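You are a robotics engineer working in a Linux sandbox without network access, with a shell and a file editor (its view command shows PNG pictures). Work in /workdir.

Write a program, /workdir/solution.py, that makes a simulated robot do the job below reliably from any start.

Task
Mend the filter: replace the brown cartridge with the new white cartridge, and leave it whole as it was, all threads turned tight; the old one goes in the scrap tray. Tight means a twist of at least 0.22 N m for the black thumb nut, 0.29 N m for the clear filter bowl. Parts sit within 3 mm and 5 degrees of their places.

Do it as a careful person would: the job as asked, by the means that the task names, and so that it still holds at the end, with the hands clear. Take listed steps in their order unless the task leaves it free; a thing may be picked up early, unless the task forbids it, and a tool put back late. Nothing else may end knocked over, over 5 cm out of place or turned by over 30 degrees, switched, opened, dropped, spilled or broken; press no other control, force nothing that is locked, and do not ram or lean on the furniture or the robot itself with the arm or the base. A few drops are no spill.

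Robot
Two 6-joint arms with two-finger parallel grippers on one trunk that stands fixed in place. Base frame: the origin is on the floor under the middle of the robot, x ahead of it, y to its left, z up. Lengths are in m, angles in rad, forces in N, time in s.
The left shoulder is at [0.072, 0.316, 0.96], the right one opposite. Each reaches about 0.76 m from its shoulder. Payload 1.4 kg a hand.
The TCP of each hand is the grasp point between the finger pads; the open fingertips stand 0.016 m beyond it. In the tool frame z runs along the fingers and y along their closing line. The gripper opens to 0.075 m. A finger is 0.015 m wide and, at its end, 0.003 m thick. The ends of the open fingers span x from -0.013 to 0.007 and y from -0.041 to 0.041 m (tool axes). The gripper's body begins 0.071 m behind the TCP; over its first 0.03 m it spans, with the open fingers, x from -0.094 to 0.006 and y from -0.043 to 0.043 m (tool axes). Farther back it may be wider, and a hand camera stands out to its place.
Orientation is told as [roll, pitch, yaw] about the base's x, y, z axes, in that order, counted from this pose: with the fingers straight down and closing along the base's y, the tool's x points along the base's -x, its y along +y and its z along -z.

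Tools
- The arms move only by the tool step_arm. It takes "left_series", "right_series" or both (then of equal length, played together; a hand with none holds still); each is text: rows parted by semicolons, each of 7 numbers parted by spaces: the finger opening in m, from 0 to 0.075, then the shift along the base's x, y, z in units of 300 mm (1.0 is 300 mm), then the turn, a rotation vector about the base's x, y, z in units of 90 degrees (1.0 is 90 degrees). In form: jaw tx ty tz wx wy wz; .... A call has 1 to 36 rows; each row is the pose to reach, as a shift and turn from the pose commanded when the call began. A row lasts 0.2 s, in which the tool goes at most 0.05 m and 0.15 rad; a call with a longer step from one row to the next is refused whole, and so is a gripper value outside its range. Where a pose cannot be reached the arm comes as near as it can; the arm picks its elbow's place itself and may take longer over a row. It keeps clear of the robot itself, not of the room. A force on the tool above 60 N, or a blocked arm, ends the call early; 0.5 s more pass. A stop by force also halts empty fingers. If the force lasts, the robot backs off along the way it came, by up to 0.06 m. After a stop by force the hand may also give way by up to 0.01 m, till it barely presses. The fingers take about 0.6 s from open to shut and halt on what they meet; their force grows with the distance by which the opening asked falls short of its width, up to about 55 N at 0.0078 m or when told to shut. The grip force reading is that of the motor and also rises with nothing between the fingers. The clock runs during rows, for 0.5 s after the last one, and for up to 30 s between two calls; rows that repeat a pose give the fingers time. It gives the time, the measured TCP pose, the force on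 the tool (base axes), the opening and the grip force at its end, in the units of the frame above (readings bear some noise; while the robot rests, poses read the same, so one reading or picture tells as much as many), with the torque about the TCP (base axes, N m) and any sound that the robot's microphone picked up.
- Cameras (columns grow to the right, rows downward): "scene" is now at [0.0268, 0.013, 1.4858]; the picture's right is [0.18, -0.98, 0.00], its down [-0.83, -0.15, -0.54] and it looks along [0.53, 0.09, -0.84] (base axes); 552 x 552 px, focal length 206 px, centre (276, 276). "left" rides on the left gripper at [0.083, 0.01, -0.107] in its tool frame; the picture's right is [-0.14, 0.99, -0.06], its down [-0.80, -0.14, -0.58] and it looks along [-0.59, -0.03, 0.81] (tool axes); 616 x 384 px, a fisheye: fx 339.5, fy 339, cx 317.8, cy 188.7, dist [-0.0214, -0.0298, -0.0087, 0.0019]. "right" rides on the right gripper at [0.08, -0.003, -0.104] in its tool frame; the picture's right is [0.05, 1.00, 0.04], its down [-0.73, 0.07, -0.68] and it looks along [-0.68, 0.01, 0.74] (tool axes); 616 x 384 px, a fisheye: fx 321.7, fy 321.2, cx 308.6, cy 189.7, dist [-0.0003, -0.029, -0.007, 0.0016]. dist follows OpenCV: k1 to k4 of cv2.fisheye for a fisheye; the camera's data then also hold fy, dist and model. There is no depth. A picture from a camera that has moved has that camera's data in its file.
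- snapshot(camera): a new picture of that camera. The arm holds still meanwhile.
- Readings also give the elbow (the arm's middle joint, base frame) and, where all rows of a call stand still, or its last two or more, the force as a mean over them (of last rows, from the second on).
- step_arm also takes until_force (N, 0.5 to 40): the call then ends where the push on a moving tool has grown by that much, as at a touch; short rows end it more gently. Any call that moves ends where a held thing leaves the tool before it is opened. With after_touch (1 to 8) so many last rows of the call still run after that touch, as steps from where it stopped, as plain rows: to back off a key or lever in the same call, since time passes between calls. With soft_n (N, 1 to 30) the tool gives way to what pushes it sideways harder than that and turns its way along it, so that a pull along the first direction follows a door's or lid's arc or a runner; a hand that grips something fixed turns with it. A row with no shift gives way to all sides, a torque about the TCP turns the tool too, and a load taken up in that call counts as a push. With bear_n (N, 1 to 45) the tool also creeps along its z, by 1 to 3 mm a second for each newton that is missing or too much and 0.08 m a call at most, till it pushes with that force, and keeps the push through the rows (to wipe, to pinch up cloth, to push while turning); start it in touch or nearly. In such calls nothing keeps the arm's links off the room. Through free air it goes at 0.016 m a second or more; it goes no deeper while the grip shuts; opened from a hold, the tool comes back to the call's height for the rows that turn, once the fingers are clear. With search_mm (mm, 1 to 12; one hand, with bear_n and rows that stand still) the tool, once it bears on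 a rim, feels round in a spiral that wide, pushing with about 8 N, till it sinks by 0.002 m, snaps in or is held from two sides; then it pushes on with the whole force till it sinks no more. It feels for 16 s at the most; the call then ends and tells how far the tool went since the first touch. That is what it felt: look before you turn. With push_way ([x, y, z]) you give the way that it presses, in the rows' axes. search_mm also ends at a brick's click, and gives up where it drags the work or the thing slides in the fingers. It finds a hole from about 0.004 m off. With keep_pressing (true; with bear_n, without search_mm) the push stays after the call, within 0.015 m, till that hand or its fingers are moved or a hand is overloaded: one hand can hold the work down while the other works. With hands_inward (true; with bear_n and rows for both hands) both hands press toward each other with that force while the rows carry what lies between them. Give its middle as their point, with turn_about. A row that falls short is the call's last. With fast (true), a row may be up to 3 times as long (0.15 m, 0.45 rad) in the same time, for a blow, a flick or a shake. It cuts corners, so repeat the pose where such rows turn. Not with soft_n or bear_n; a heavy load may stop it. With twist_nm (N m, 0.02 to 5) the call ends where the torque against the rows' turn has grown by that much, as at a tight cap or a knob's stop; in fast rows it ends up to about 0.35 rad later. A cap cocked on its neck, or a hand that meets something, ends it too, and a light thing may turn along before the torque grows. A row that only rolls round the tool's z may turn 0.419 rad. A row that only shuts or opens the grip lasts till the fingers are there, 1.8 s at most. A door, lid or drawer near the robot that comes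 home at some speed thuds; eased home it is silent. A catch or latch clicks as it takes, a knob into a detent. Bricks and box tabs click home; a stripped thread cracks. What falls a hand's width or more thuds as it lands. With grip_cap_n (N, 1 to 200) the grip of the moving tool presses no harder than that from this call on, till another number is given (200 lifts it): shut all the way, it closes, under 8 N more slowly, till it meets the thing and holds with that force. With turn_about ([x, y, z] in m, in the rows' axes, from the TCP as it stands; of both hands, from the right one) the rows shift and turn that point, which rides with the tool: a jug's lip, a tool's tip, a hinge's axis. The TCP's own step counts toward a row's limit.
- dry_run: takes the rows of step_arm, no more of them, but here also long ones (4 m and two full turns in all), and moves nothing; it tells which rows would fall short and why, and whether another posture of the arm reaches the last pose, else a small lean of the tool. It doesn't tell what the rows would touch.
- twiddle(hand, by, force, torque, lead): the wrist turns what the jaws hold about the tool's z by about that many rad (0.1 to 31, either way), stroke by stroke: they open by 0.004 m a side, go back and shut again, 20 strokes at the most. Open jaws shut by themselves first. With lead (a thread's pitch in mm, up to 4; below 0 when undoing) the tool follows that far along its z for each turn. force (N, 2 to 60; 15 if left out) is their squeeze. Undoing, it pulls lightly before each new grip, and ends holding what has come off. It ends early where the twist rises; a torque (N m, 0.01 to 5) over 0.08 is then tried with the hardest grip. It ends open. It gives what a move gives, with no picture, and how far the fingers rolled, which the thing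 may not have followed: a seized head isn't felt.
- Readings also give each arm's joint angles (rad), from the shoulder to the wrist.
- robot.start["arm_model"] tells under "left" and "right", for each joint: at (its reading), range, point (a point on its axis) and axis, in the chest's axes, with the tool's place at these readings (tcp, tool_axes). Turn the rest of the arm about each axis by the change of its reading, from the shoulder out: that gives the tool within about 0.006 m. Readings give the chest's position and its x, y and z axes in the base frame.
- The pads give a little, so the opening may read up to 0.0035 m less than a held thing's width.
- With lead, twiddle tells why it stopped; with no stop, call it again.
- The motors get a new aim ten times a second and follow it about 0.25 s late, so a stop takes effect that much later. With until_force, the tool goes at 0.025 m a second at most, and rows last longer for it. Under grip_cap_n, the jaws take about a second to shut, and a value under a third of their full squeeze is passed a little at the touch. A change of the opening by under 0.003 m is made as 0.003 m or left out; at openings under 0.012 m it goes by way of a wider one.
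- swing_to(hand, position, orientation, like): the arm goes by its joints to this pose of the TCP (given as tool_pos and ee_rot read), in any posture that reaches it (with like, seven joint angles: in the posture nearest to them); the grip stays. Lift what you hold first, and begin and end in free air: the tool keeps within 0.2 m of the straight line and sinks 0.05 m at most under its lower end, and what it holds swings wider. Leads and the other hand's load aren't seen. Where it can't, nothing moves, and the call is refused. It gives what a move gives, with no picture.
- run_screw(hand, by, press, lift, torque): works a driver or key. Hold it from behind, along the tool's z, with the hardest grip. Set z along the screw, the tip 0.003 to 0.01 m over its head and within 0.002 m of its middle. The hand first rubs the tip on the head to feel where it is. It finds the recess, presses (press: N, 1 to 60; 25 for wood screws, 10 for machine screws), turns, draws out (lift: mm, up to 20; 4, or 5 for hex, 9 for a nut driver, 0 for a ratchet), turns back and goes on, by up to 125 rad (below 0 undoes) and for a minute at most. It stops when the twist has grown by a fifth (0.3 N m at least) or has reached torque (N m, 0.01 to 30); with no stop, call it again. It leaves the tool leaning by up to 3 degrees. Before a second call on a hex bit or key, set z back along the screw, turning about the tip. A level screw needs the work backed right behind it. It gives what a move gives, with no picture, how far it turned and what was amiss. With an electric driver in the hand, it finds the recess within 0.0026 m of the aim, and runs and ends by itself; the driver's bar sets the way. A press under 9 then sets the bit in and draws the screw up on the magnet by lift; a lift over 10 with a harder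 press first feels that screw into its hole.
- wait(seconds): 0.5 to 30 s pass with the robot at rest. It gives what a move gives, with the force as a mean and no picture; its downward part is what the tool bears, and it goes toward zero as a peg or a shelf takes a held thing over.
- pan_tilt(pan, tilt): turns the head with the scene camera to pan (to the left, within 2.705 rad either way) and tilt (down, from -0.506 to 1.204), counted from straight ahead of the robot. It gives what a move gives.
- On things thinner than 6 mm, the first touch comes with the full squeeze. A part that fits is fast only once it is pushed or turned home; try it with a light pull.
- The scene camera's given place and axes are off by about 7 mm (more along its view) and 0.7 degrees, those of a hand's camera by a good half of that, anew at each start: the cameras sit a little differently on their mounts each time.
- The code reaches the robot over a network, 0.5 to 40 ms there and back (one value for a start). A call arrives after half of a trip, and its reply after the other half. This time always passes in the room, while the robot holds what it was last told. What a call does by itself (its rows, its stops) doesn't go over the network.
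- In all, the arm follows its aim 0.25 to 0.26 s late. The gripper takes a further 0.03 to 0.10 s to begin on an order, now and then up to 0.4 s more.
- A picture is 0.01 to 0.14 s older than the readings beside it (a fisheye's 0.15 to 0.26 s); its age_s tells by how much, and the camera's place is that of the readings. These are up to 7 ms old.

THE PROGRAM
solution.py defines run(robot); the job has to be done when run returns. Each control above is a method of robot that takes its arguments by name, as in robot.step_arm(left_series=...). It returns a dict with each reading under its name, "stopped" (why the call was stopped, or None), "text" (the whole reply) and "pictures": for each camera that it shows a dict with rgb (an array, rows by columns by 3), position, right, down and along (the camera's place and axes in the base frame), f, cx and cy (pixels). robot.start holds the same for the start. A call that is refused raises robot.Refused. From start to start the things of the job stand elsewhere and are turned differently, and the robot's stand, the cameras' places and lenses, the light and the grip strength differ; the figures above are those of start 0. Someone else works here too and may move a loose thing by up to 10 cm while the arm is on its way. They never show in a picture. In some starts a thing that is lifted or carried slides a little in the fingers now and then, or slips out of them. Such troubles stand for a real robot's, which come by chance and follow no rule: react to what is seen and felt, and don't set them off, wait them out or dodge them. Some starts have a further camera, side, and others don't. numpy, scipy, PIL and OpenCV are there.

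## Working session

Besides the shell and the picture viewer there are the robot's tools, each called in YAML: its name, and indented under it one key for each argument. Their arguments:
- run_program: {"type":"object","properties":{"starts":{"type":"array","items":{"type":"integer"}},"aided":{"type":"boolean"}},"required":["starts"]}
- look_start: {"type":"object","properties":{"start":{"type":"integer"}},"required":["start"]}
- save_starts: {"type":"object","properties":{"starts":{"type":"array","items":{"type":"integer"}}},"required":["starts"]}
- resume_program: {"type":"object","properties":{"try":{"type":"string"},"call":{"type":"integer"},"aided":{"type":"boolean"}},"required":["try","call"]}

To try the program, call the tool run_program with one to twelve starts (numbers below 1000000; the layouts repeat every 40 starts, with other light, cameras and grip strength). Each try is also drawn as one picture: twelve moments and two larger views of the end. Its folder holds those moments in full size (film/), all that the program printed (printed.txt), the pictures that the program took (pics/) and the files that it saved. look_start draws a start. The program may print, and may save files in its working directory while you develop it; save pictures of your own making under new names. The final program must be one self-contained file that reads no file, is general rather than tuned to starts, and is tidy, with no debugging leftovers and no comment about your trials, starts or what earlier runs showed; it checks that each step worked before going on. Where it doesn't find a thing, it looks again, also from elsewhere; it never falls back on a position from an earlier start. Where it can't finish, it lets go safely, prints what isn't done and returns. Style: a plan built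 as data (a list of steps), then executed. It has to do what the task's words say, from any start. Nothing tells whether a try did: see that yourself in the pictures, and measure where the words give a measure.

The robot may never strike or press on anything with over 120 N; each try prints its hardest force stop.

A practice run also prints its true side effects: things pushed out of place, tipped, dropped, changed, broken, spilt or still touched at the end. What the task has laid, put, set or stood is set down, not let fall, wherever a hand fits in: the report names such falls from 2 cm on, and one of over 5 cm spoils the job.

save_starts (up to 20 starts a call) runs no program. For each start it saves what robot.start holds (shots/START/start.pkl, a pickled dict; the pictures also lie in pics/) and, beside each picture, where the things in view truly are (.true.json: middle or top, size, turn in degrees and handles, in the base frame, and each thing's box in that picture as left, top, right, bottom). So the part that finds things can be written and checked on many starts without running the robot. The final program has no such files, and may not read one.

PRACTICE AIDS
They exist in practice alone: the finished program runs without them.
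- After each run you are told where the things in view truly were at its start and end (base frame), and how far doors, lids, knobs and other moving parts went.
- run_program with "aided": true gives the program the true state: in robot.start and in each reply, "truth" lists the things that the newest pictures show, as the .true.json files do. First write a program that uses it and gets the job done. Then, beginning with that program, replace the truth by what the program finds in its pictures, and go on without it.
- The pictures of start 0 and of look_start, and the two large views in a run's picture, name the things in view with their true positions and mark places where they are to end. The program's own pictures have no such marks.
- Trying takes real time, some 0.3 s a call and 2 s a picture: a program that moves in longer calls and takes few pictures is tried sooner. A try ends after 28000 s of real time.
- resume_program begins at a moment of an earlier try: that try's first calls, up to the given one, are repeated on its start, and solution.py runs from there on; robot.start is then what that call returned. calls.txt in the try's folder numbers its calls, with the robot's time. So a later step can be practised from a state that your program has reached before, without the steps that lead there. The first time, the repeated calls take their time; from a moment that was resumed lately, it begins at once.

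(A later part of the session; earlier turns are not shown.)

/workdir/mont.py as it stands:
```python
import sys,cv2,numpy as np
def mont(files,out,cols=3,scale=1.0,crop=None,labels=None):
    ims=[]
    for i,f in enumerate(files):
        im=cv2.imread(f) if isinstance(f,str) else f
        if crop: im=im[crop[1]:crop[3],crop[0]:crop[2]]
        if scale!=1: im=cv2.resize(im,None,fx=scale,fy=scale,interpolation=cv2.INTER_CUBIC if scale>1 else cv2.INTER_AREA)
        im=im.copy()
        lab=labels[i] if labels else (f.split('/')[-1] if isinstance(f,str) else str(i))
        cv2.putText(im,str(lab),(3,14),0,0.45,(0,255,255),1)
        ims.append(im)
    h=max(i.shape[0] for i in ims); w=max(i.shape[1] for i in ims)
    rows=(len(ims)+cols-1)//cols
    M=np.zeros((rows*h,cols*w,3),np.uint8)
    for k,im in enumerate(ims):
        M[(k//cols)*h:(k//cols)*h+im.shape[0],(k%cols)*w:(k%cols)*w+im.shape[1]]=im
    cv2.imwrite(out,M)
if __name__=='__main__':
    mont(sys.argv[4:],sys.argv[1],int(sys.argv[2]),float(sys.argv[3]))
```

View /workdir/v/a.png

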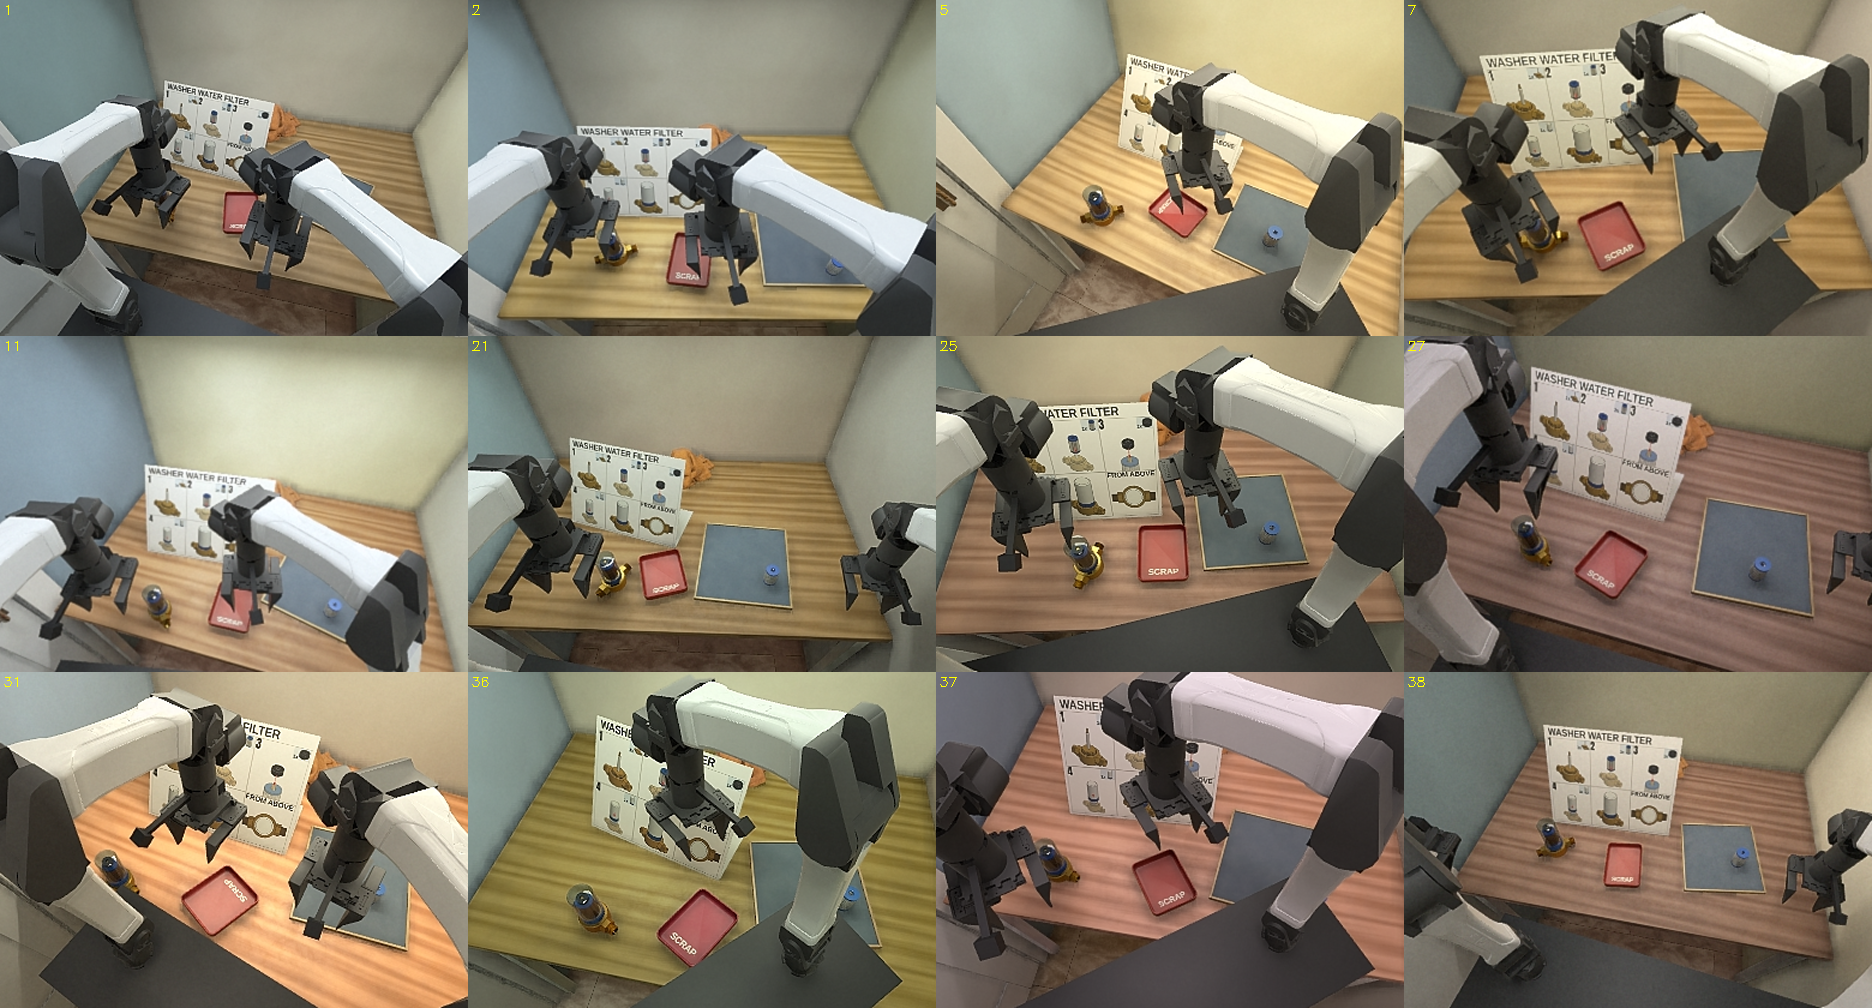

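```bash
cd /workdir; cat > lib0.py <<'E'
import numpy as np, cv2, pickle
from scipy.spatial.transform import Rotation as Rot
np.set_printoptions(precision=4,suppress=True,linewidth=160)
R0=np.diag([-1.,1,-1])
def rpy2R(r): return Rot.from_euler('xyz',r).as_matrix()@R0
def R2rpy(R): return Rot.from_matrix(R@R0.T).as_euler('xyz')
def rv(v): return Rot.from_rotvec(v).as_matrix()
def lg(R): return Rot.from_matrix(R).as_rotvec()
def ori(yaw,pitch=0.): return rv([0,0,yaw])@rv([0,-pitch,0])@R0
class Kin:
    def __init__(s,st,side):
        m=st['arm_model'][side]; s.c=np.array(st['chest position'])
        k=[0,1,3,4,5,6]
        s.at=np.array(m['at'])[k]; s.rng=np.array(m['range'])[k]; s.pt=np.array(m['point'])[k]+s.c
        s.ax=np.array(m['axis'])[k]; s.ax/=np.linalg.norm(s.ax,axis=1)[:,None]
        s.tcp=np.array(m['tcp'])+s.c; s.R=Rot.from_matrix(np.array(m['tool_axes']).T).as_matrix()
    def fk(s,q,full=False):
        R=np.eye(3);t=np.zeros(3);P=[];A=[]
        for i in range(6):
            P.append(R@s.pt[i]+t);A.append(R@s.ax[i])
            Ri=rv(s.ax[i]*(q[i]-s.at[i])); t=t+R@(s.pt[i]-Ri@s.pt[i]); R=R@Ri
        if full: return R@s.tcp+t,R@s.R,np.array(P),np.array(A)
        return R@s.tcp+t,R@s.R
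    def ik(s,p,R,q=None):
        q=s.at.copy() if q is None else np.array(q)
        for i in range(60):
            p1,R1,P,A=s.fk(q,True); e=np.r_[p-p1,0.3*lg(R@R1.T)]
            if np.linalg.norm(e)<1e-5: break
            J=np.vstack([np.cross(A,p1-P).T,0.3*A.T]); d=np.linalg.solve(J.T@J+1e-5*np.eye(6),J.T@e)
            q=np.clip(q+d*min(1,0.4/np.abs(d).max()),s.rng[:,0],s.rng[:,1])
        return q,np.linalg.norm(e)
class Arm:
    def __init__(s,robot,side):
        s.r=robot;s.side=side;s.last=robot.start
        s.kin=Kin(robot.start,side) if 'arm_model' in robot.start else None
        s.cp,s.cR=s.pose(); s.jaw=s.last[side+'_finger_gap']
    def pose(s): return np.array(s.last[s.side+'_tool_pos']),rpy2R(s.last[s.side+'_ee_rot'])
    def q(s): return np.array(s.last[s.side+'_joint angles'])[[0,1,3,4,5,6]]
    def rows(s,L,**kw):
        txt=';'.join(' '.join('%.5f'%v for v in [j,*((p-s.cp)/0.3),*(lg(R@s.cR.T)/(np.pi/2))]) for j,p,R in L)
        s.last=s.r.step_arm(**{s.side+'_series':txt},**kw)
        s.jaw,s.cp,s.cR=L[-1]
        return s.last
    def go(s,p=None,R=None,jaw=None,v=0.04,w=0.13,hold=0,**kw):
        p=s.cp if p is None else np.array(p,float);R=s.cR if R is None else R; jaw=s.jaw if jaw is None else jaw
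        d=lg(R@s.cR.T); n=int(max(1,np.ceil(np.linalg.norm(p-s.cp)/v),np.ceil(np.linalg.norm(d)/w)))
        L=[(jaw,s.cp+(p-s.cp)*k/n,rv(d*k/n)@s.cR) for k in range(1,n+1)]+[(jaw,p,R)]*hold
        for i in range(0,len(L),36): r=s.rows(L[i:i+36],**kw)
        return r
    def show(s,tag=''):
        l=s.last;S=s.side
        print(tag,'t',l['t'],'cmd',s.cp,R2rpy(s.cR),'pos',l[S+'_tool_pos'],l[S+'_ee_rot'],'F',l[S+'_contact_force'],'T',l[S+'_torque'],'gap',l[S+'_finger_gap'],l[S+'_gripper_force'],'stop',l['stopped'])
def thing(r,name):
    for t in r['truth'] if isinstance(r['truth'],list) else r['truth']['things']:
        if t['name']==name and 'centre' in t: return t
E
cat > solution.py <<'E'
import os,sys
print(os.getcwd(),os.listdir('.'))
from lib0 import *
def run(robot):
    print(robot.start['truth'])
    print([a for a in dir(robot) if not a.startswith('__')])
    L=Arm(robot,'left');Rr=Arm(robot,'right')
    c=np.array(thing(robot.start,'brass filter head')['centre'])
    w=np.array(thing(robot.start,'white cartridge')['centre'])
    r=L.go([c[0]-0.05,c[1],0.97],ori(0)); print(r['text']); print(r.keys(), r['pictures'].keys()); L.show()
    robot.snapshot(camera='left')
    L.go([c[0],c[1],0.91],ori(0)); L.show(); r=robot.snapshot(camera='left'); print(r.keys(),r['text'])
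    L.go([c[0]-0.07,c[1],0.91],ori(0)); L.show(); robot.snapshot(camera='left')
    L.go([c[0]-0.07,c[1],0.84],ori(0,0.4)); L.show(); robot.snapshot(camera='left')
    L.go([c[0]-0.07,c[1],0.95],ori(0,0.4)); L.show(); 
    L.go([c[0]+0.09,c[1]-0.03,0.95],ori(0,0.5)); L.show(); robot.snapshot(camera='left')
    Rr.go([w[0]-0.06,w[1],0.9],ori(0,0.3)); Rr.show(); robot.snapshot(camera='right')
    Rr.go([w[0]-0.03,w[1],0.83],ori(0,0.3)); Rr.show(); robot.snapshot(camera='right')
    robot.snapshot(camera='scene')
E
```

```text
(no output)
```

run_program:
  starts: [0]
  aided: true

```text
start 0: the program crashed; ended at 0 s after 0 calls; force stops 0; side effects: none; picture: runs/003_start0/film.png
truly, at the start (base frame, m): brass filter head middle [0.416, 0.303, 0.798], turned -51.0 degrees; white cartridge middle [0.545, -0.204, 0.779], turned 4.0 degrees; black thumb nut middle [0.416, 0.303, 0.853], turned 0.0 degrees; clear filter bowl middle [0.416, 0.303, 0.824], turned -51.0 degrees; brown cartridge middle [0.416, 0.303, 0.815], turned -51.0 degrees; scrap tray top [0.473, 0.138, 0.744], turned 73.0 degrees; scrap tray middle [0.473, 0.138, 0.752], turned 73.0 degrees; hall door middle [-0.225, 0.616, 1.005], turned to 0.0 degrees (shut 0.0, open 100.0)
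truly, at the end (base frame, m): brass filter head middle [0.416, 0.303, 0.798], turned -51.0 degrees; white cartridge middle [0.545, -0.204, 0.779], turned 4.0 degrees; black thumb nut middle [0.416, 0.303, 0.853], turned 0.0 degrees; clear filter bowl middle [0.416, 0.303, 0.824], turned -51.0 degrees; brown cartridge middle [0.416, 0.303, 0.815], turned -51.0 degrees; scrap tray top [0.473, 0.138, 0.744], turned 73.0 degrees; scrap tray middle [0.473, 0.138, 0.752], turned 73.0 degrees; hall door middle [-0.225, 0.616, 1.005], turned to 0.0 degrees (shut 0.0, open 100.0)
truly, parts that move: hall door turns from 0 (shut) to 100 (open) degrees: 0 at the start, 0 to 0 on the way, 0 at the end
/workdir/runs/003_start0 ['.link', 'solution.py', 'printed.txt', 'pics']
Traceback (most recent call last):
  File "solution.py", line 3, in <module>
    from lib0 import *
ModuleNotFoundError: No module named 'lib0'
```

```bash
cd /workdir; tail -n +4 solution.py > e1.py; cat lib0.py e1.py > solution.py
```

```text
(no output)
```

run_program:
  starts: [0]
  aided: true

```text
start 0: the program ran to its end; ended at 12 s after 16 calls; force stops 0; side effects: none; picture: runs/004_start0/film.png
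truly, at the start (base frame, m): brass filter head middle [0.416, 0.303, 0.798], turned -51.0 degrees; white cartridge middle [0.545, -0.204, 0.779], turned 4.0 degrees; black thumb nut middle [0.416, 0.303, 0.853], turned 0.0 degrees; clear filter bowl middle [0.416, 0.303, 0.824], turned -51.0 degrees; brown cartridge middle [0.416, 0.303, 0.815], turned -51.0 degrees; scrap tray top [0.473, 0.138, 0.744], turned 73.0 degrees; scrap tray middle [0.473, 0.138, 0.752], turned 73.0 degrees; hall door middle [-0.225, 0.616, 1.005], turned to 0.0 degrees (shut 0.0, open 100.0)
truly, at the end (base frame, m): brass filter head middle [0.416, 0.303, 0.798], turned -51.0 degrees; white cartridge middle [0.545, -0.204, 0.779], turned 4.0 degrees; black thumb nut middle [0.416, 0.303, 0.853], turned 0.0 degrees; clear filter bowl middle [0.416, 0.303, 0.824], turned -51.0 degrees; brown cartridge middle [0.416, 0.303, 0.815], turned -51.0 degrees; scrap tray top [0.473, 0.138, 0.744], turned 73.0 degrees; filter parts tray middle [0.638, -0.126, 0.747], turned -74.0 degrees; filter leaflet middle [0.682, 0.356, 0.87], turned -70.0 degrees; scrap tray middle [0.473, 0.138, 0.752], turned 73.0 degrees
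truly, parts that move: hall door turns from 0 (shut) to 100 (open) degrees: 0 at the start, 0 to 0 on the way, 0 at the end
ft_gripper_force: 0.0
left_joint angles: [-0.014, 0.286, 0.0, 1.538, 1.326, 1.562, -0.04]
left_elbow: [0.1551, 0.301, 1.213]
right_tool_pos: [0.2697, 0.0193, 0.9921]
right_ee_rot: [0.0, -0.007, 0.018]
right_contact_force: [1.0, 1.1, 0.3]
right_torque: [-0.03, -0.01, 0.0]
right_finger_gap: 0.075
right_gripper_force: 0.1
right_joint angles: [0.902, 0.559, 0.0, 1.056, 1.522, 1.576, 0.885]
right_elbow: [0.1591, -0.174, 1.1838]
left joints allow a turn about the tool's z of: [2.094, -2.094]
chest position: [0.0001, 0.0001, 0.9599]
chest axes: [[1.0, 0.0, 0.0], [0.0, 1.0, 0.0], [0.0, 0.0, 1.0]]
head pan, tilt: [0.176, 1.002]
dict_keys(['stopped', 'text', 't', 'left_tool_pos', 'left_ee_rot', 'left_contact_force', 'left_torque', 'left_finger_gap', 'left_gripper_force', 'left_joint angles', 'left_elbow', 'right_tool_pos', 'right_ee_rot', 'right_contact_force', 'right_torque', 'right_finger_gap', 'right_gripper_force', 'right_joint angles', 'right_elbow', "left joints allow a turn about the tool's z of", 'chest position', 'chest axes', 'head pan, tilt', 'truth', 'pictures']) dict_keys([])
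 t 2.1 cmd [0.366 0.303 0.97 ] [ 0.  0. -0.] pos [0.3602, 0.3046, 0.9699] [-0.009, 0.009, -0.026] F [-5.4, -0.8, -2.1] T [0.03, 0.1, -0.09] gap 0.075 0.0 stop None
 t 3.1 cmd [0.416 0.303 0.91 ] [0. 0. 0.] pos [0.4031, 0.3027, 0.9114] [-0.007, 0.036, -0.003] F [-7.3, 0.9, -2.6] T [-0.02, 0.12, -0.03] gap 0.075 0.1 stop None
dict_keys(['stopped', 'text', 'taken', 'truth', 'pictures']) taken
 t 4.1 cmd [0.346 0.303 0.91 ] [0. 0. 0.] pos [0.343, 0.3023, 0.911] [-0.007, 0.03, -0.004] F [3.9, 1.6, 1.2] T [-0.04, 0.01, -0.02] gap 0.075 0.0 stop None
 t 5.5 cmd [0.346 0.303 0.84 ] [ 0.  -0.4  0. ] pos [0.3307, 0.3025, 0.8362] [-0.003, -0.314, -0.002] F [5.4, -0.3, -0.6] T [0.0, 0.05, -0.06] gap 0.075 0.1 stop None
 t 6.7 cmd [0.346 0.303 0.95 ] [ 0.  -0.4  0. ] pos [0.3574, 0.3032, 0.9458] [-0.002, -0.438, -0.002] F [-0.4, -0.2, -3.4] T [0.02, -0.1, 0.05] gap 0.075 0.1 stop None
 t 8.2 cmd [0.506 0.273 0.95 ] [ 0.  -0.5  0. ] pos [0.4994, 0.2752, 0.9498] [-0.007, -0.491, -0.007] F [-6.2, 1.5, -2.8] T [-0.04, 0.15, -0.09] gap 0.075 0.0 stop None
 t 10.8 cmd [ 0.485 -0.204  0.9  ] [ 0.  -0.3 -0. ] pos [0.477, -0.2055, 0.9007] [-0.007, -0.277, -0.016] F [-7.5, -0.9, -1.6] T [-0.04, 0.05, -0.07] gap 0.075 0.0 stop None
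 t 11.8 cmd [ 0.515 -0.204  0.83 ] [-0.  -0.3  0. ] pos [0.4993, -0.2051, 0.8273] [-0.017, -0.251, -0.004] F [-10.1, -1.8, -1.9] T [-0.09, 0.11, -0.08] gap 0.075 0.1 stop None
```

```bash
cd /workdir; head -c 2500 runs/004_start0/printed.txt | tail -c 900; ls runs/004_start0 runs/004_start0/pics runs/004_start0/film; cat runs/004_start0/calls.txt | cut -c1-150| head -5; python3 mont.py v/a.png 3 1 $(ls runs/004_start0/pics/*.png | grep -v 000_)
```

```text
0, -0.007, 0.018]
right_contact_force: [1.0, 1.1, 0.3]
right_torque: [-0.03, -0.01, 0.0]
right_finger_gap: 0.075
right_gripper_force: 0.1
right_joint angles: [0.902, 0.559, 0.0, 1.056, 1.522, 1.576, 0.885]
right_elbow: [0.1591, -0.174, 1.1838]
left joints allow a turn about the tool's z of: [2.094, -2.094]
chest position: [0.0001, 0.0001, 0.9599]
chest axes: [[1.0, 0.0, 0.0], [0.0, 1.0, 0.0], [0.0, 0.0, 1.0]]
head pan, tilt: [0.176, 1.002]
dict_keys(['stopped', 'text', 't', 'left_tool_pos', 'left_ee_rot', 'left_contact_force', 'left_torque', 'left_finger_gap', 'left_gripper_force', 'left_joint angles', 'left_elbow', 'right_tool_pos', 'right_ee_rot', 'right_contact_force', 'right_torque', 'right_finger_gap', 'right_gripper_force', 'right_joint angles', 'right_elbow', "left joints allow a turn about the tool's z of", 'chest position', 'chest axes', 'head pan, tilt', 'truth', 'pictures']) druns/004_start0:
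calls.txt
film
film.png
pics
printed.txt
solution.py

runs/004_start0/film:
00_0s.png
01_0s.png
02_6s.png
03_6s.png
04_6s.png
05_11s.png
06_11s.png
07_12s.png
08_12s.png
09_12s.png
10_12s.png
11_12s.png

runs/004_start0/pics:
000_left.json
000_left.png
000_right.json
000_right.png
000_scene.json
000_scene.png
002_left.json
002_left.png
004_left.json
004_left.png
006_left.json
006_left.png
009_left.json
009_left.png
012_left.json
012_left.png
015_right.json
015_right.png
017_right.json
017_right.png
018_scene.json
018_scene.png
1 2.1 s step_arm
2 2.2 s snapshot
3 3.1 s step_arm
4 3.2 s snapshot
5 4.1 s step_arm
```

View /workdir/v/a.png

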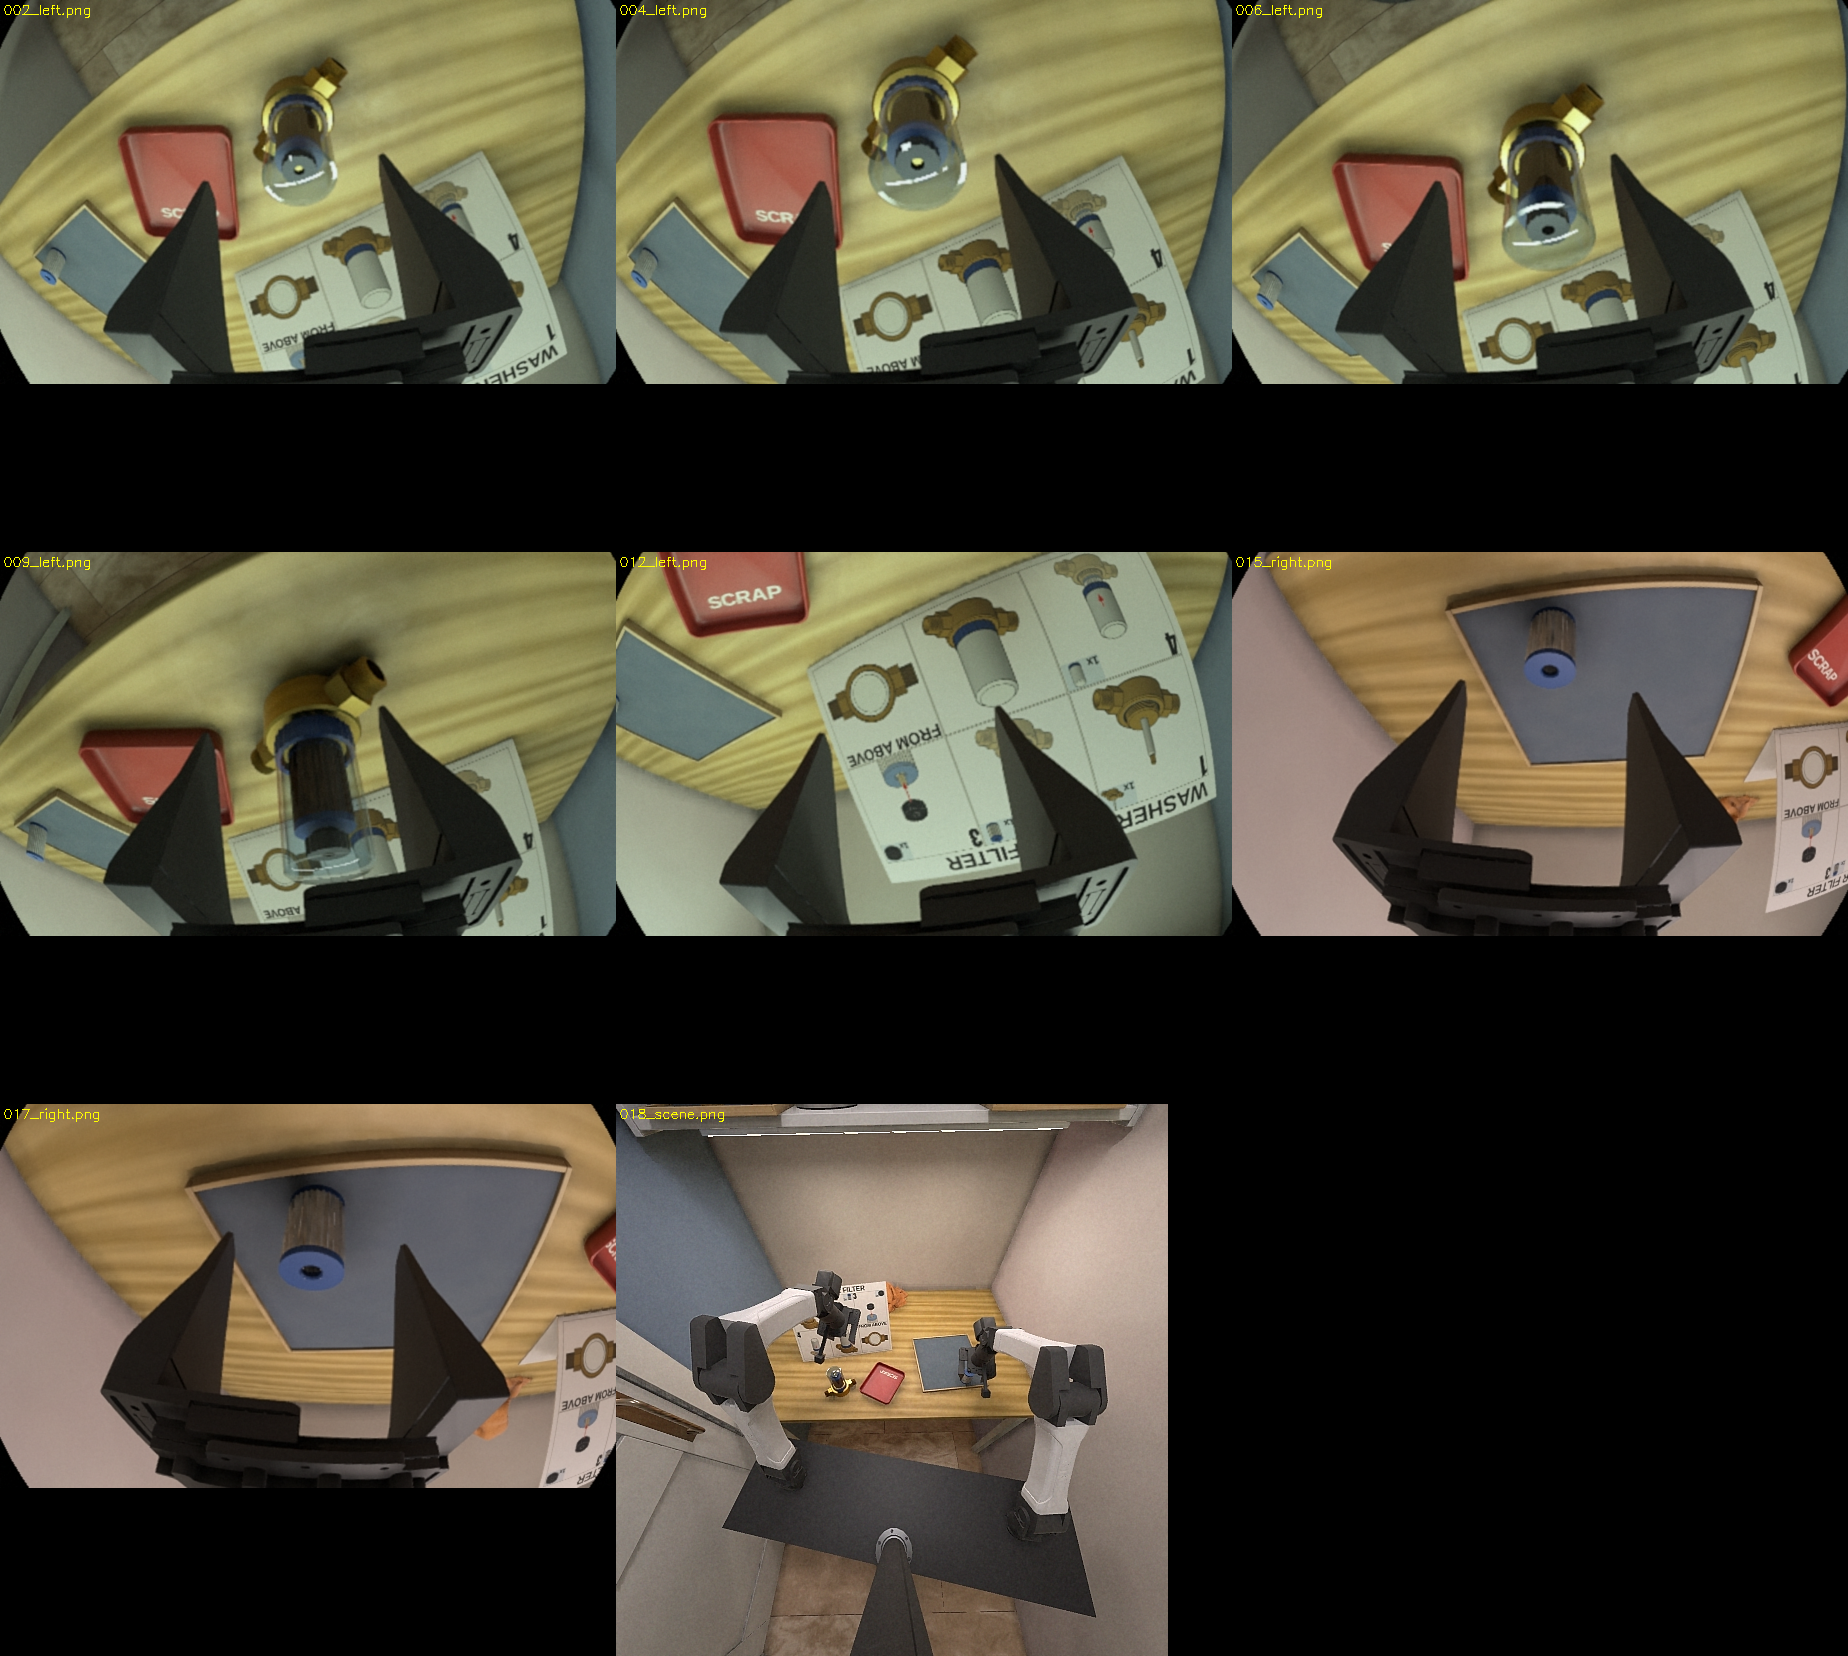

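```bash
cd /workdir; python3 -c "
from mont import *
a=cv2.imread('runs/004_start0/pics/012_left.png')[0:340,180:610][::-1,::-1]
b=cv2.imread('runs/004_start0/pics/009_left.png')[90:345,230:410][::-1,::-1]
a=cv2.resize(a,None,fx=2.4,fy=2.4,interpolation=cv2.INTER_CUBIC);b=cv2.resize(b,None,fx=3.2,fy=3.2,interpolation=cv2.INTER_CUBIC)
b=(255*(b/255.)**0.7).astype('uint8')
cv2.imwrite('v/a.png',np.hstack([a,b]))
"; head -c 1400 runs/004_start0/printed.txt | tail -c 500
```

```text
4, 0.167, 0.023], 'yaw': 73.0, 'tilt': 0, 'foot_top_z': [0.74, 0.763]}, {'name': 'hall door', 'centre': [-0.225, 0.616, 1.005], 'handles': [[0.133, 0.62, 0.98], [0.108, 0.749, 0.98]], 'moves': 'turns', 'axis': [0.0, 0.0, -1.0], 'pivot': [-0.622, 0.516, 0.0], 'now': 0.0, 'shut_open': [0.0, 100.0]}]
['Refused', '_answer', '_n', 'start']
t: 2.1
left_tool_pos: [0.3602, 0.3046, 0.9699]
left_ee_rot: [-0.009, 0.009, -0.026]
left_contact_force: [-5.4, -0.8, -2.1]
left_torque: [0.03, 0.1, -0.09]
left_fin
```

View /workdir/v/a.png

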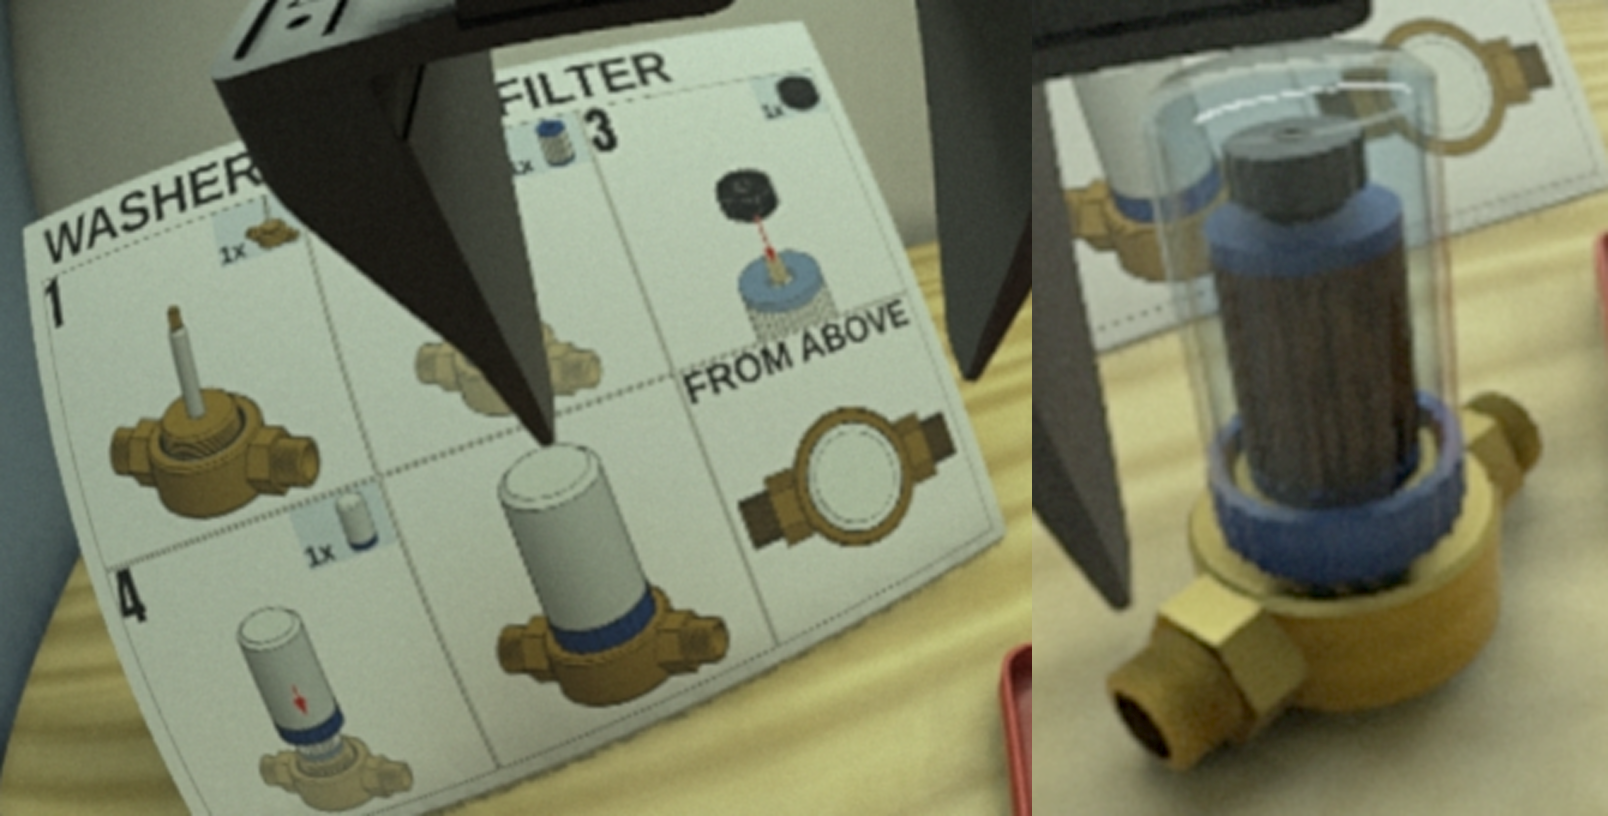

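```bash
cd /workdir; cat >> lib0.py <<'E'
def camR(c): return Rot.from_matrix(np.array([c['right'],c['down'],c['along']]).T).as_matrix()
def projc(c,X):
    X=np.atleast_2d(X)
    if c.get('model')!='fisheye': return np.c_[c['cx']+c['f']*X[:,0]/X[:,2],c['cy']+c['f']*X[:,1]/X[:,2]]
    r=np.hypot(X[:,0],X[:,1])+1e-12; th=np.arctan2(r,X[:,2]); k=c['dist']
    td=th*(1+k[0]*th**2+k[1]*th**4+k[2]*th**6+k[3]*th**8)
    return np.c_[c['cx']+c['f']*td*X[:,0]/r,c['cy']+c['fy']*td*X[:,1]/r]
def proj(c,P): return projc(c,(np.atleast_2d(P)-np.array(c['position']))@camR(c))
def circ(c,r,n=60):
    a=np.linspace(0,2*np.pi,n,endpoint=False); return np.array(c)+r*np.c_[np.cos(a),np.sin(a),0*a]
E
python3 -c "
from lib0 import *
from mont import *
import json
ims=[]
for n in ['002','004','006','009']:
    c=json.load(open(f'runs/004_start0/pics/{n}_left.json')); im=cv2.imread(f'runs/004_start0/pics/{n}_left.png')
    im=cv2.resize(im,None,fx=2,fy=2,interpolation=cv2.INTER_CUBIC)
    for z,r in [(0.74,0.0365),(0.845,0.0195),(0.861,0.014),(0.874,0.026),(0.774,0.029)]:
        for u in proj(c,circ([0.416,0.303,z],r)): cv2.circle(im,(int(u[0]*2),int(u[1]*2)),1,(0,0,255),-1)
    ims.append(im[50:700,380:860])
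mont(ims,'v/a.png',4)
"
cat > e1.py <<'E'
def tr(r,tag=''):
    print(tag,'|'.join(f"{t['name'].split()[-1] if 'cart' not in t['name'] else t['name'][:5]} {t['centre']} y{t['yaw']} t{t['tilt']}" for t in r['truth'] if t['name'] in('brass filter head','black thumb nut','clear filter bowl','brown cartridge','white cartridge')))
def settle(A,p,R,n=3):
    A.go(p,R)
    for i in range(n):
        q,Q=A.pose()
        A.go(A.cp+(p-q)*0.8,rv(0.8*lg(R@Q.T))@A.cR); A.show('settle')
def run(robot):
    L=Arm(robot,'left');Rr=Arm(robot,'right')
    c=np.array(thing(robot.start,'brass filter head')['centre'])
    settle(L,np.array([c[0],c[1],0.91]),ori(0))
    tr(robot.snapshot(camera='left'))
    settle(L,np.array([c[0],c[1],0.85]),ori(0))
    tr(robot.snapshot(camera='left'))
    L.go(jaw=0.03,grip_cap_n=20); L.show('grip')
    tr(robot.snapshot(camera='left'))
    r=robot.twiddle(hand='left',by=-3,force=40,lead=-3)
    print(r['text']); 
    tr(robot.snapshot(camera='left'))
    tr(robot.snapshot(camera='scene'))
E
cat lib0.py e1.py > solution.py
```

```text
(no output)
```

View /workdir/v/a.png

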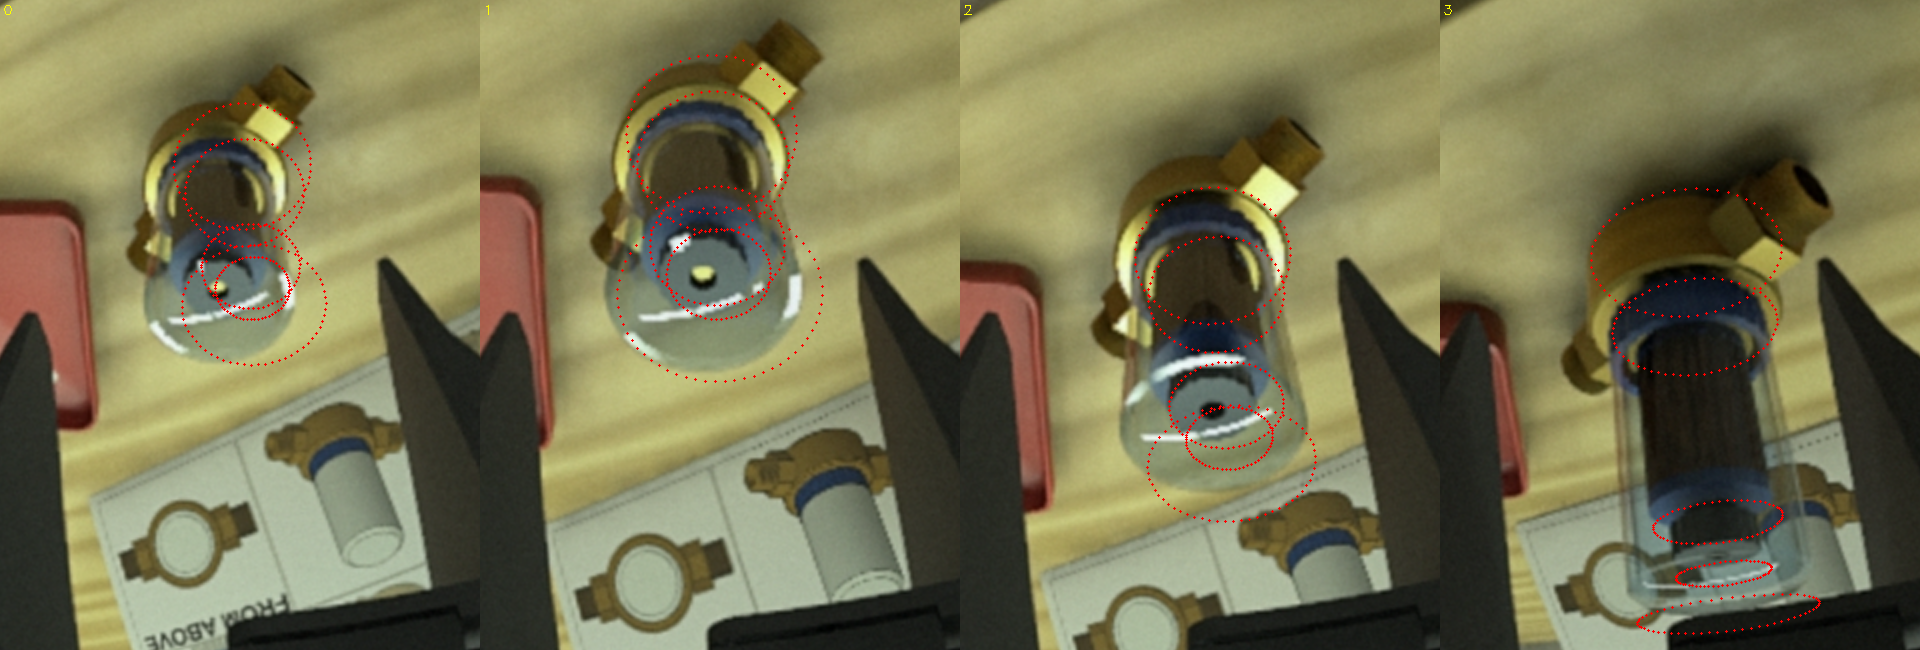

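run_program:
  starts: [0]
  aided: true

```text
start 0: the program ran to its end; ended at 82 s after 15 calls; force stops 0; side effects: the hand isn't clear of filter old; picture: runs/005_start0/film.png
truly, at the start (base frame, m): brass filter head middle [0.416, 0.303, 0.798], turned -51.0 degrees; white cartridge middle [0.545, -0.204, 0.779], turned 4.0 degrees; black thumb nut middle [0.416, 0.303, 0.853], turned 0.0 degrees; clear filter bowl middle [0.416, 0.303, 0.824], turned -51.0 degrees; brown cartridge middle [0.416, 0.303, 0.815], turned -51.0 degrees; scrap tray top [0.473, 0.138, 0.744], turned 73.0 degrees; scrap tray middle [0.473, 0.138, 0.752], turned 73.0 degrees; hall door middle [-0.225, 0.616, 1.005], turned to 0.0 degrees (shut 0.0, open 100.0)
truly, at the end (base frame, m): brass filter head middle [0.408, 0.308, 0.798], turned 46.0 degrees; white cartridge middle [0.545, -0.204, 0.779], turned 4.0 degrees; black thumb nut middle [0.408, 0.308, 0.853], turned 97.0 degrees; clear filter bowl middle [0.408, 0.308, 0.824], turned 46.0 degrees; brown cartridge middle [0.408, 0.308, 0.815], turned 47.0 degrees; scrap tray top [0.473, 0.138, 0.744], turned 73.0 degrees; scrap tray middle [0.473, 0.138, 0.752], turned 73.0 degrees; filter leaflet middle [0.682, 0.356, 0.87], turned -70.0 degrees
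truly, parts that move: hall door turns from 0 (shut) to 100 (open) degrees: 0 at the start, 0 to 0 on the way, 0 at the end
ne
 head [0.416, 0.303, 0.798] y-51.0 t0|white [0.545, -0.204, 0.779] y4.0 t0|nut [0.416, 0.303, 0.853] y0.0 t0|bowl [0.416, 0.303, 0.824] y-51.0 t0|brown [0.416, 0.303, 0.815] y-51.0 t0
settle t 6.3 cmd [0.4189 0.3028 0.843 ] [ 0.0017 -0.0144 -0.0056] pos [0.4215, 0.3029, 0.8528] [-0.002, -0.026, 0.005] F [-0.5, -0.4, 3.4] T [0.01, 0.05, 0.05] gap 0.075 0.2 stop None
settle t 7.1 cmd [0.4145 0.3028 0.8408] [ 0.0031  0.0064 -0.0096] pos [0.4204, 0.3029, 0.8496] [-0.002, -0.024, 0.0] F [0.9, -0.2, 2.5] T [-0.04, 0.0, 0.06] gap 0.075 0.1 stop None
settle t 7.8 cmd [0.411  0.3029 0.8411] [ 0.0045  0.0256 -0.0096] pos [0.4189, 0.3024, 0.8483] [0.0, -0.016, -0.003] F [-0.5, 0.1, 1.9] T [-0.04, -0.07, 0.04] gap 0.075 0.1 stop None
 head [0.416, 0.303, 0.798] y-51.0 t0|white [0.545, -0.204, 0.779] y4.0 t0|nut [0.416, 0.303, 0.853] y0.0 t0|bowl [0.416, 0.303, 0.824] y-51.0 t0|brown [0.416, 0.303, 0.815] y-51.0 t0
grip t 9.8 cmd [0.411  0.3029 0.8411] [ 0.0045  0.0256 -0.0096] pos [0.4185, 0.302, 0.8484] [-0.002, -0.014, -0.003] F [-1.4, 0.0, 2.3] T [0.0, -0.01, 0.02] gap 0.056 16.3 stop None
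 head [0.416, 0.303, 0.798] y-51.0 t0|white [0.545, -0.204, 0.779] y4.0 t0|nut [0.416, 0.303, 0.853] y0.0 t0|bowl [0.416, 0.303, 0.824] y-51.0 t0|brown [0.416, 0.303, 0.815] y-51.0 t0
t: 81.6
left_tool_pos: [0.4116, 0.3083, 0.8328]
left_ee_rot: [0.03, -0.03, 2.174]
left_contact_force: [0.4, -0.1, -0.1]
left_mean force: [-0.07, -0.13, -0.06]
left_torque: [-0.02, 0.02, 0.0]
left_finger_gap: 0.075
left_gripper_force: 0.1
left_joint angles: [-0.129, 0.398, 0.0, 1.95, 0.833, 1.585, 2.047]
left_elbow: [0.1809, 0.316, 1.2031]
right_tool_pos: [0.2696, 0.0194, 0.9921]
right_ee_rot: [0.0, -0.007, 0.018]
right_contact_force: [0.0, -0.5, 1.0]
right_mean force: [0.0, 0.19, 0.12]
right_torque: [0.04, -0.01, -0.05]
right_finger_gap: 0.075
right_gripper_force: 0.1
right_joint angles: [0.902, 0.559, 0.0, 1.056, 1.522, 1.576, 0.885]
right_elbow: [0.1591, -0.174, 1.1838]
chest position: [0.0001, 0.0001, 0.9599]
chest axes: [[1.0, 0.0, 0.0], [0.0, 1.0, 0.0], [0.0, 0.0, 1.0]]
head pan, tilt: [0.176, 1.002]
fingers rolled: -1.798
strokes: 5
 head [0.408, 0.308, 0.798] y46.0 t0|white [0.545, -0.204, 0.779] y4.0 t0|nut [0.408, 0.308, 0.853] y97.0 t0|bowl [0.408, 0.308, 0.824] y46.0 t0|brown [0.408, 0.308, 0.815] y47.0 t0
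 head [0.408, 0.308, 0.798] y46.0 t0|white [0.545, -0.204, 0.779] y4.0 t0|nut [0.408, 0.308, 0.853] y97.0 t0|bowl [0.408, 0.308, 0.824] y46.0 t0|brown [0.408, 0.308, 0.815] y47.0 t0
```

```bash
cd /workdir; cat >> lib0.py <<'E'
class Log:
    def __init__(s,r): s.r=r; s.start=r.start; s.Refused=r.Refused; s.f=open('log.pkl','wb'); s.put('start',{},r.start)
    def put(s,n,kw,r):
        d=dict(r); d['pictures']={k:{a:b for a,b in v.items() if a!='rgb'} for k,v in r.get('pictures',{}).items()}
        pickle.dump((n,kw,d),s.f); s.f.flush()
    def note(s,**kw): pickle.dump(('note',kw,{}),s.f); s.f.flush()
    def __getattr__(s,n):
        def f(**kw):
            r=getattr(s.r,n)(**kw); s.put(n,kw,r); return r
        return f
def load(run):
    L=[];f=open(run+'/log.pkl','rb')
    while True:
        try: L.append(pickle.load(f))
        except EOFError: return L
def tr(r,tag=''):
    print(tag,'|'.join(f"{t['name'].split()[-1] if 'cart' not in t['name'] else t['name'][:5]} {t['centre']} y{t['yaw']:.0f} t{t['tilt']}" for t in r['truth'] if t['name'] in('brass filter head','black thumb nut','clear filter bowl','brown cartridge','white cartridge')))
E
cat > e1.py <<'E'
def run(robot):
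    robot=Log(robot)
    L=Arm(robot,'left');Rr=Arm(robot,'right')
    c=np.array(thing(robot.start,'brass filter head')['centre'])
    Rr.go([0.3,-0.3,0.99],ori(0))
    rng=np.random.default_rng(0)
    n=0
    while n<40:
        p=c+[rng.uniform(-.08,.04),rng.uniform(-.08,.05),rng.uniform(.125,.2)]
        R=rv([rng.uniform(-.15,.15),rng.uniform(-.3,.1),0]*np.array(n%2))@ori(rng.uniform(-1.2,1.2))
        q,e=L.kin.ik(p,R)
        if e>1e-4: continue
        n+=1
        L.go(p,R,hold=2); robot.note(cp=L.cp,cR=L.cR)
        robot.snapshot(camera='left')
    robot.snapshot(camera='scene')
E
cat lib0.py e1.py > solution.py
```

```text
(no output)
```

run_program:
  starts: [0,3]
  aided: true

```text
start 0: the program ran to its end; ended at 105 s after 82 calls; force stops 0; side effects: none; picture: runs/006_start0/film.png
truly, at the start (base frame, m): brass filter head middle [0.416, 0.303, 0.798], turned -51.0 degrees; white cartridge middle [0.545, -0.204, 0.779], turned 4.0 degrees; black thumb nut middle [0.416, 0.303, 0.853], turned 0.0 degrees; clear filter bowl middle [0.416, 0.303, 0.824], turned -51.0 degrees; brown cartridge middle [0.416, 0.303, 0.815], turned -51.0 degrees; scrap tray top [0.473, 0.138, 0.744], turned 73.0 degrees; scrap tray middle [0.473, 0.138, 0.752], turned 73.0 degrees; hall door middle [-0.225, 0.616, 1.005], turned to 0.0 degrees (shut 0.0, open 100.0)
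truly, at the end (base frame, m): brass filter head middle [0.416, 0.303, 0.798], turned -51.0 degrees; white cartridge middle [0.545, -0.204, 0.779], turned 4.0 degrees; black thumb nut middle [0.416, 0.303, 0.853], turned 0.0 degrees; clear filter bowl middle [0.416, 0.303, 0.824], turned -51.0 degrees; brown cartridge middle [0.416, 0.303, 0.815], turned -51.0 degrees; scrap tray top [0.473, 0.138, 0.744], turned 73.0 degrees; filter leaflet middle [0.682, 0.356, 0.87], turned -70.0 degrees; scrap tray middle [0.473, 0.138, 0.752], turned 73.0 degrees
truly, parts that move: hall door turns from 0 (shut) to 100 (open) degrees: 0 at the start, 0 to 0 on the way, 0 at the end

start 3: the program crashed; ended at 0 s after 1 calls; force stops 0; side effects: none; picture: runs/006_start3/film.png
truly, at the start (base frame, m): brass filter head middle [0.442, 0.244, 0.797], turned -109.0 degrees; white cartridge middle [0.444, -0.353, 0.778], turned -122.0 degrees; black thumb nut middle [0.442, 0.244, 0.849], turned -109.0 degrees; clear filter bowl middle [0.442, 0.244, 0.822], turned -109.0 degrees; brown cartridge middle [0.442, 0.244, 0.813], turned -109.0 degrees; scrap tray top [0.513, -0.007, 0.744], turned -38.0 degrees; scrap tray middle [0.513, -0.007, 0.753], turned -38.0 degrees
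truly, at the end (base frame, m): brass filter head middle [0.442, 0.244, 0.797], turned -109.0 degrees; white cartridge middle [0.444, -0.353, 0.778], turned -122.0 degrees; black thumb nut middle [0.442, 0.244, 0.849], turned -109.0 degrees; clear filter bowl middle [0.442, 0.244, 0.822], turned -109.0 degrees; brown cartridge middle [0.442, 0.244, 0.813], turned -109.0 degrees; scrap tray top [0.513, -0.007, 0.744], turned -38.0 degrees; scrap tray middle [0.513, -0.007, 0.753], turned -38.0 degrees
Traceback (most recent call last):
  File "solution.py", line 87, in run
    Rr.go([0.3,-0.3,0.99],ori(0))
    ~~~~~^^^^^^^^^^^^^^^^^^^^^^^^
  File "solution.py", line 48, in go
    for i in range(0,len(L),36): r=s.rows(L[i:i+36],**kw)
                                   ~~~~~~^^^^^^^^^^^^^^^^
  File "solution.py", line 41, in rows
    s.last=s.r.step_arm(**{s.side+'_series':txt},**kw)
           ~~~~~~~~~~~~^^^^^^^^^^^^^^^^^^^^^^^^^^^^^^^
  File "solution.py", line 74, in f
    r=getattr(s.r,n)(**kw); s.put(n,kw,r); return r
Refused: 0.0751 is not a number from 0 to 0.075
```

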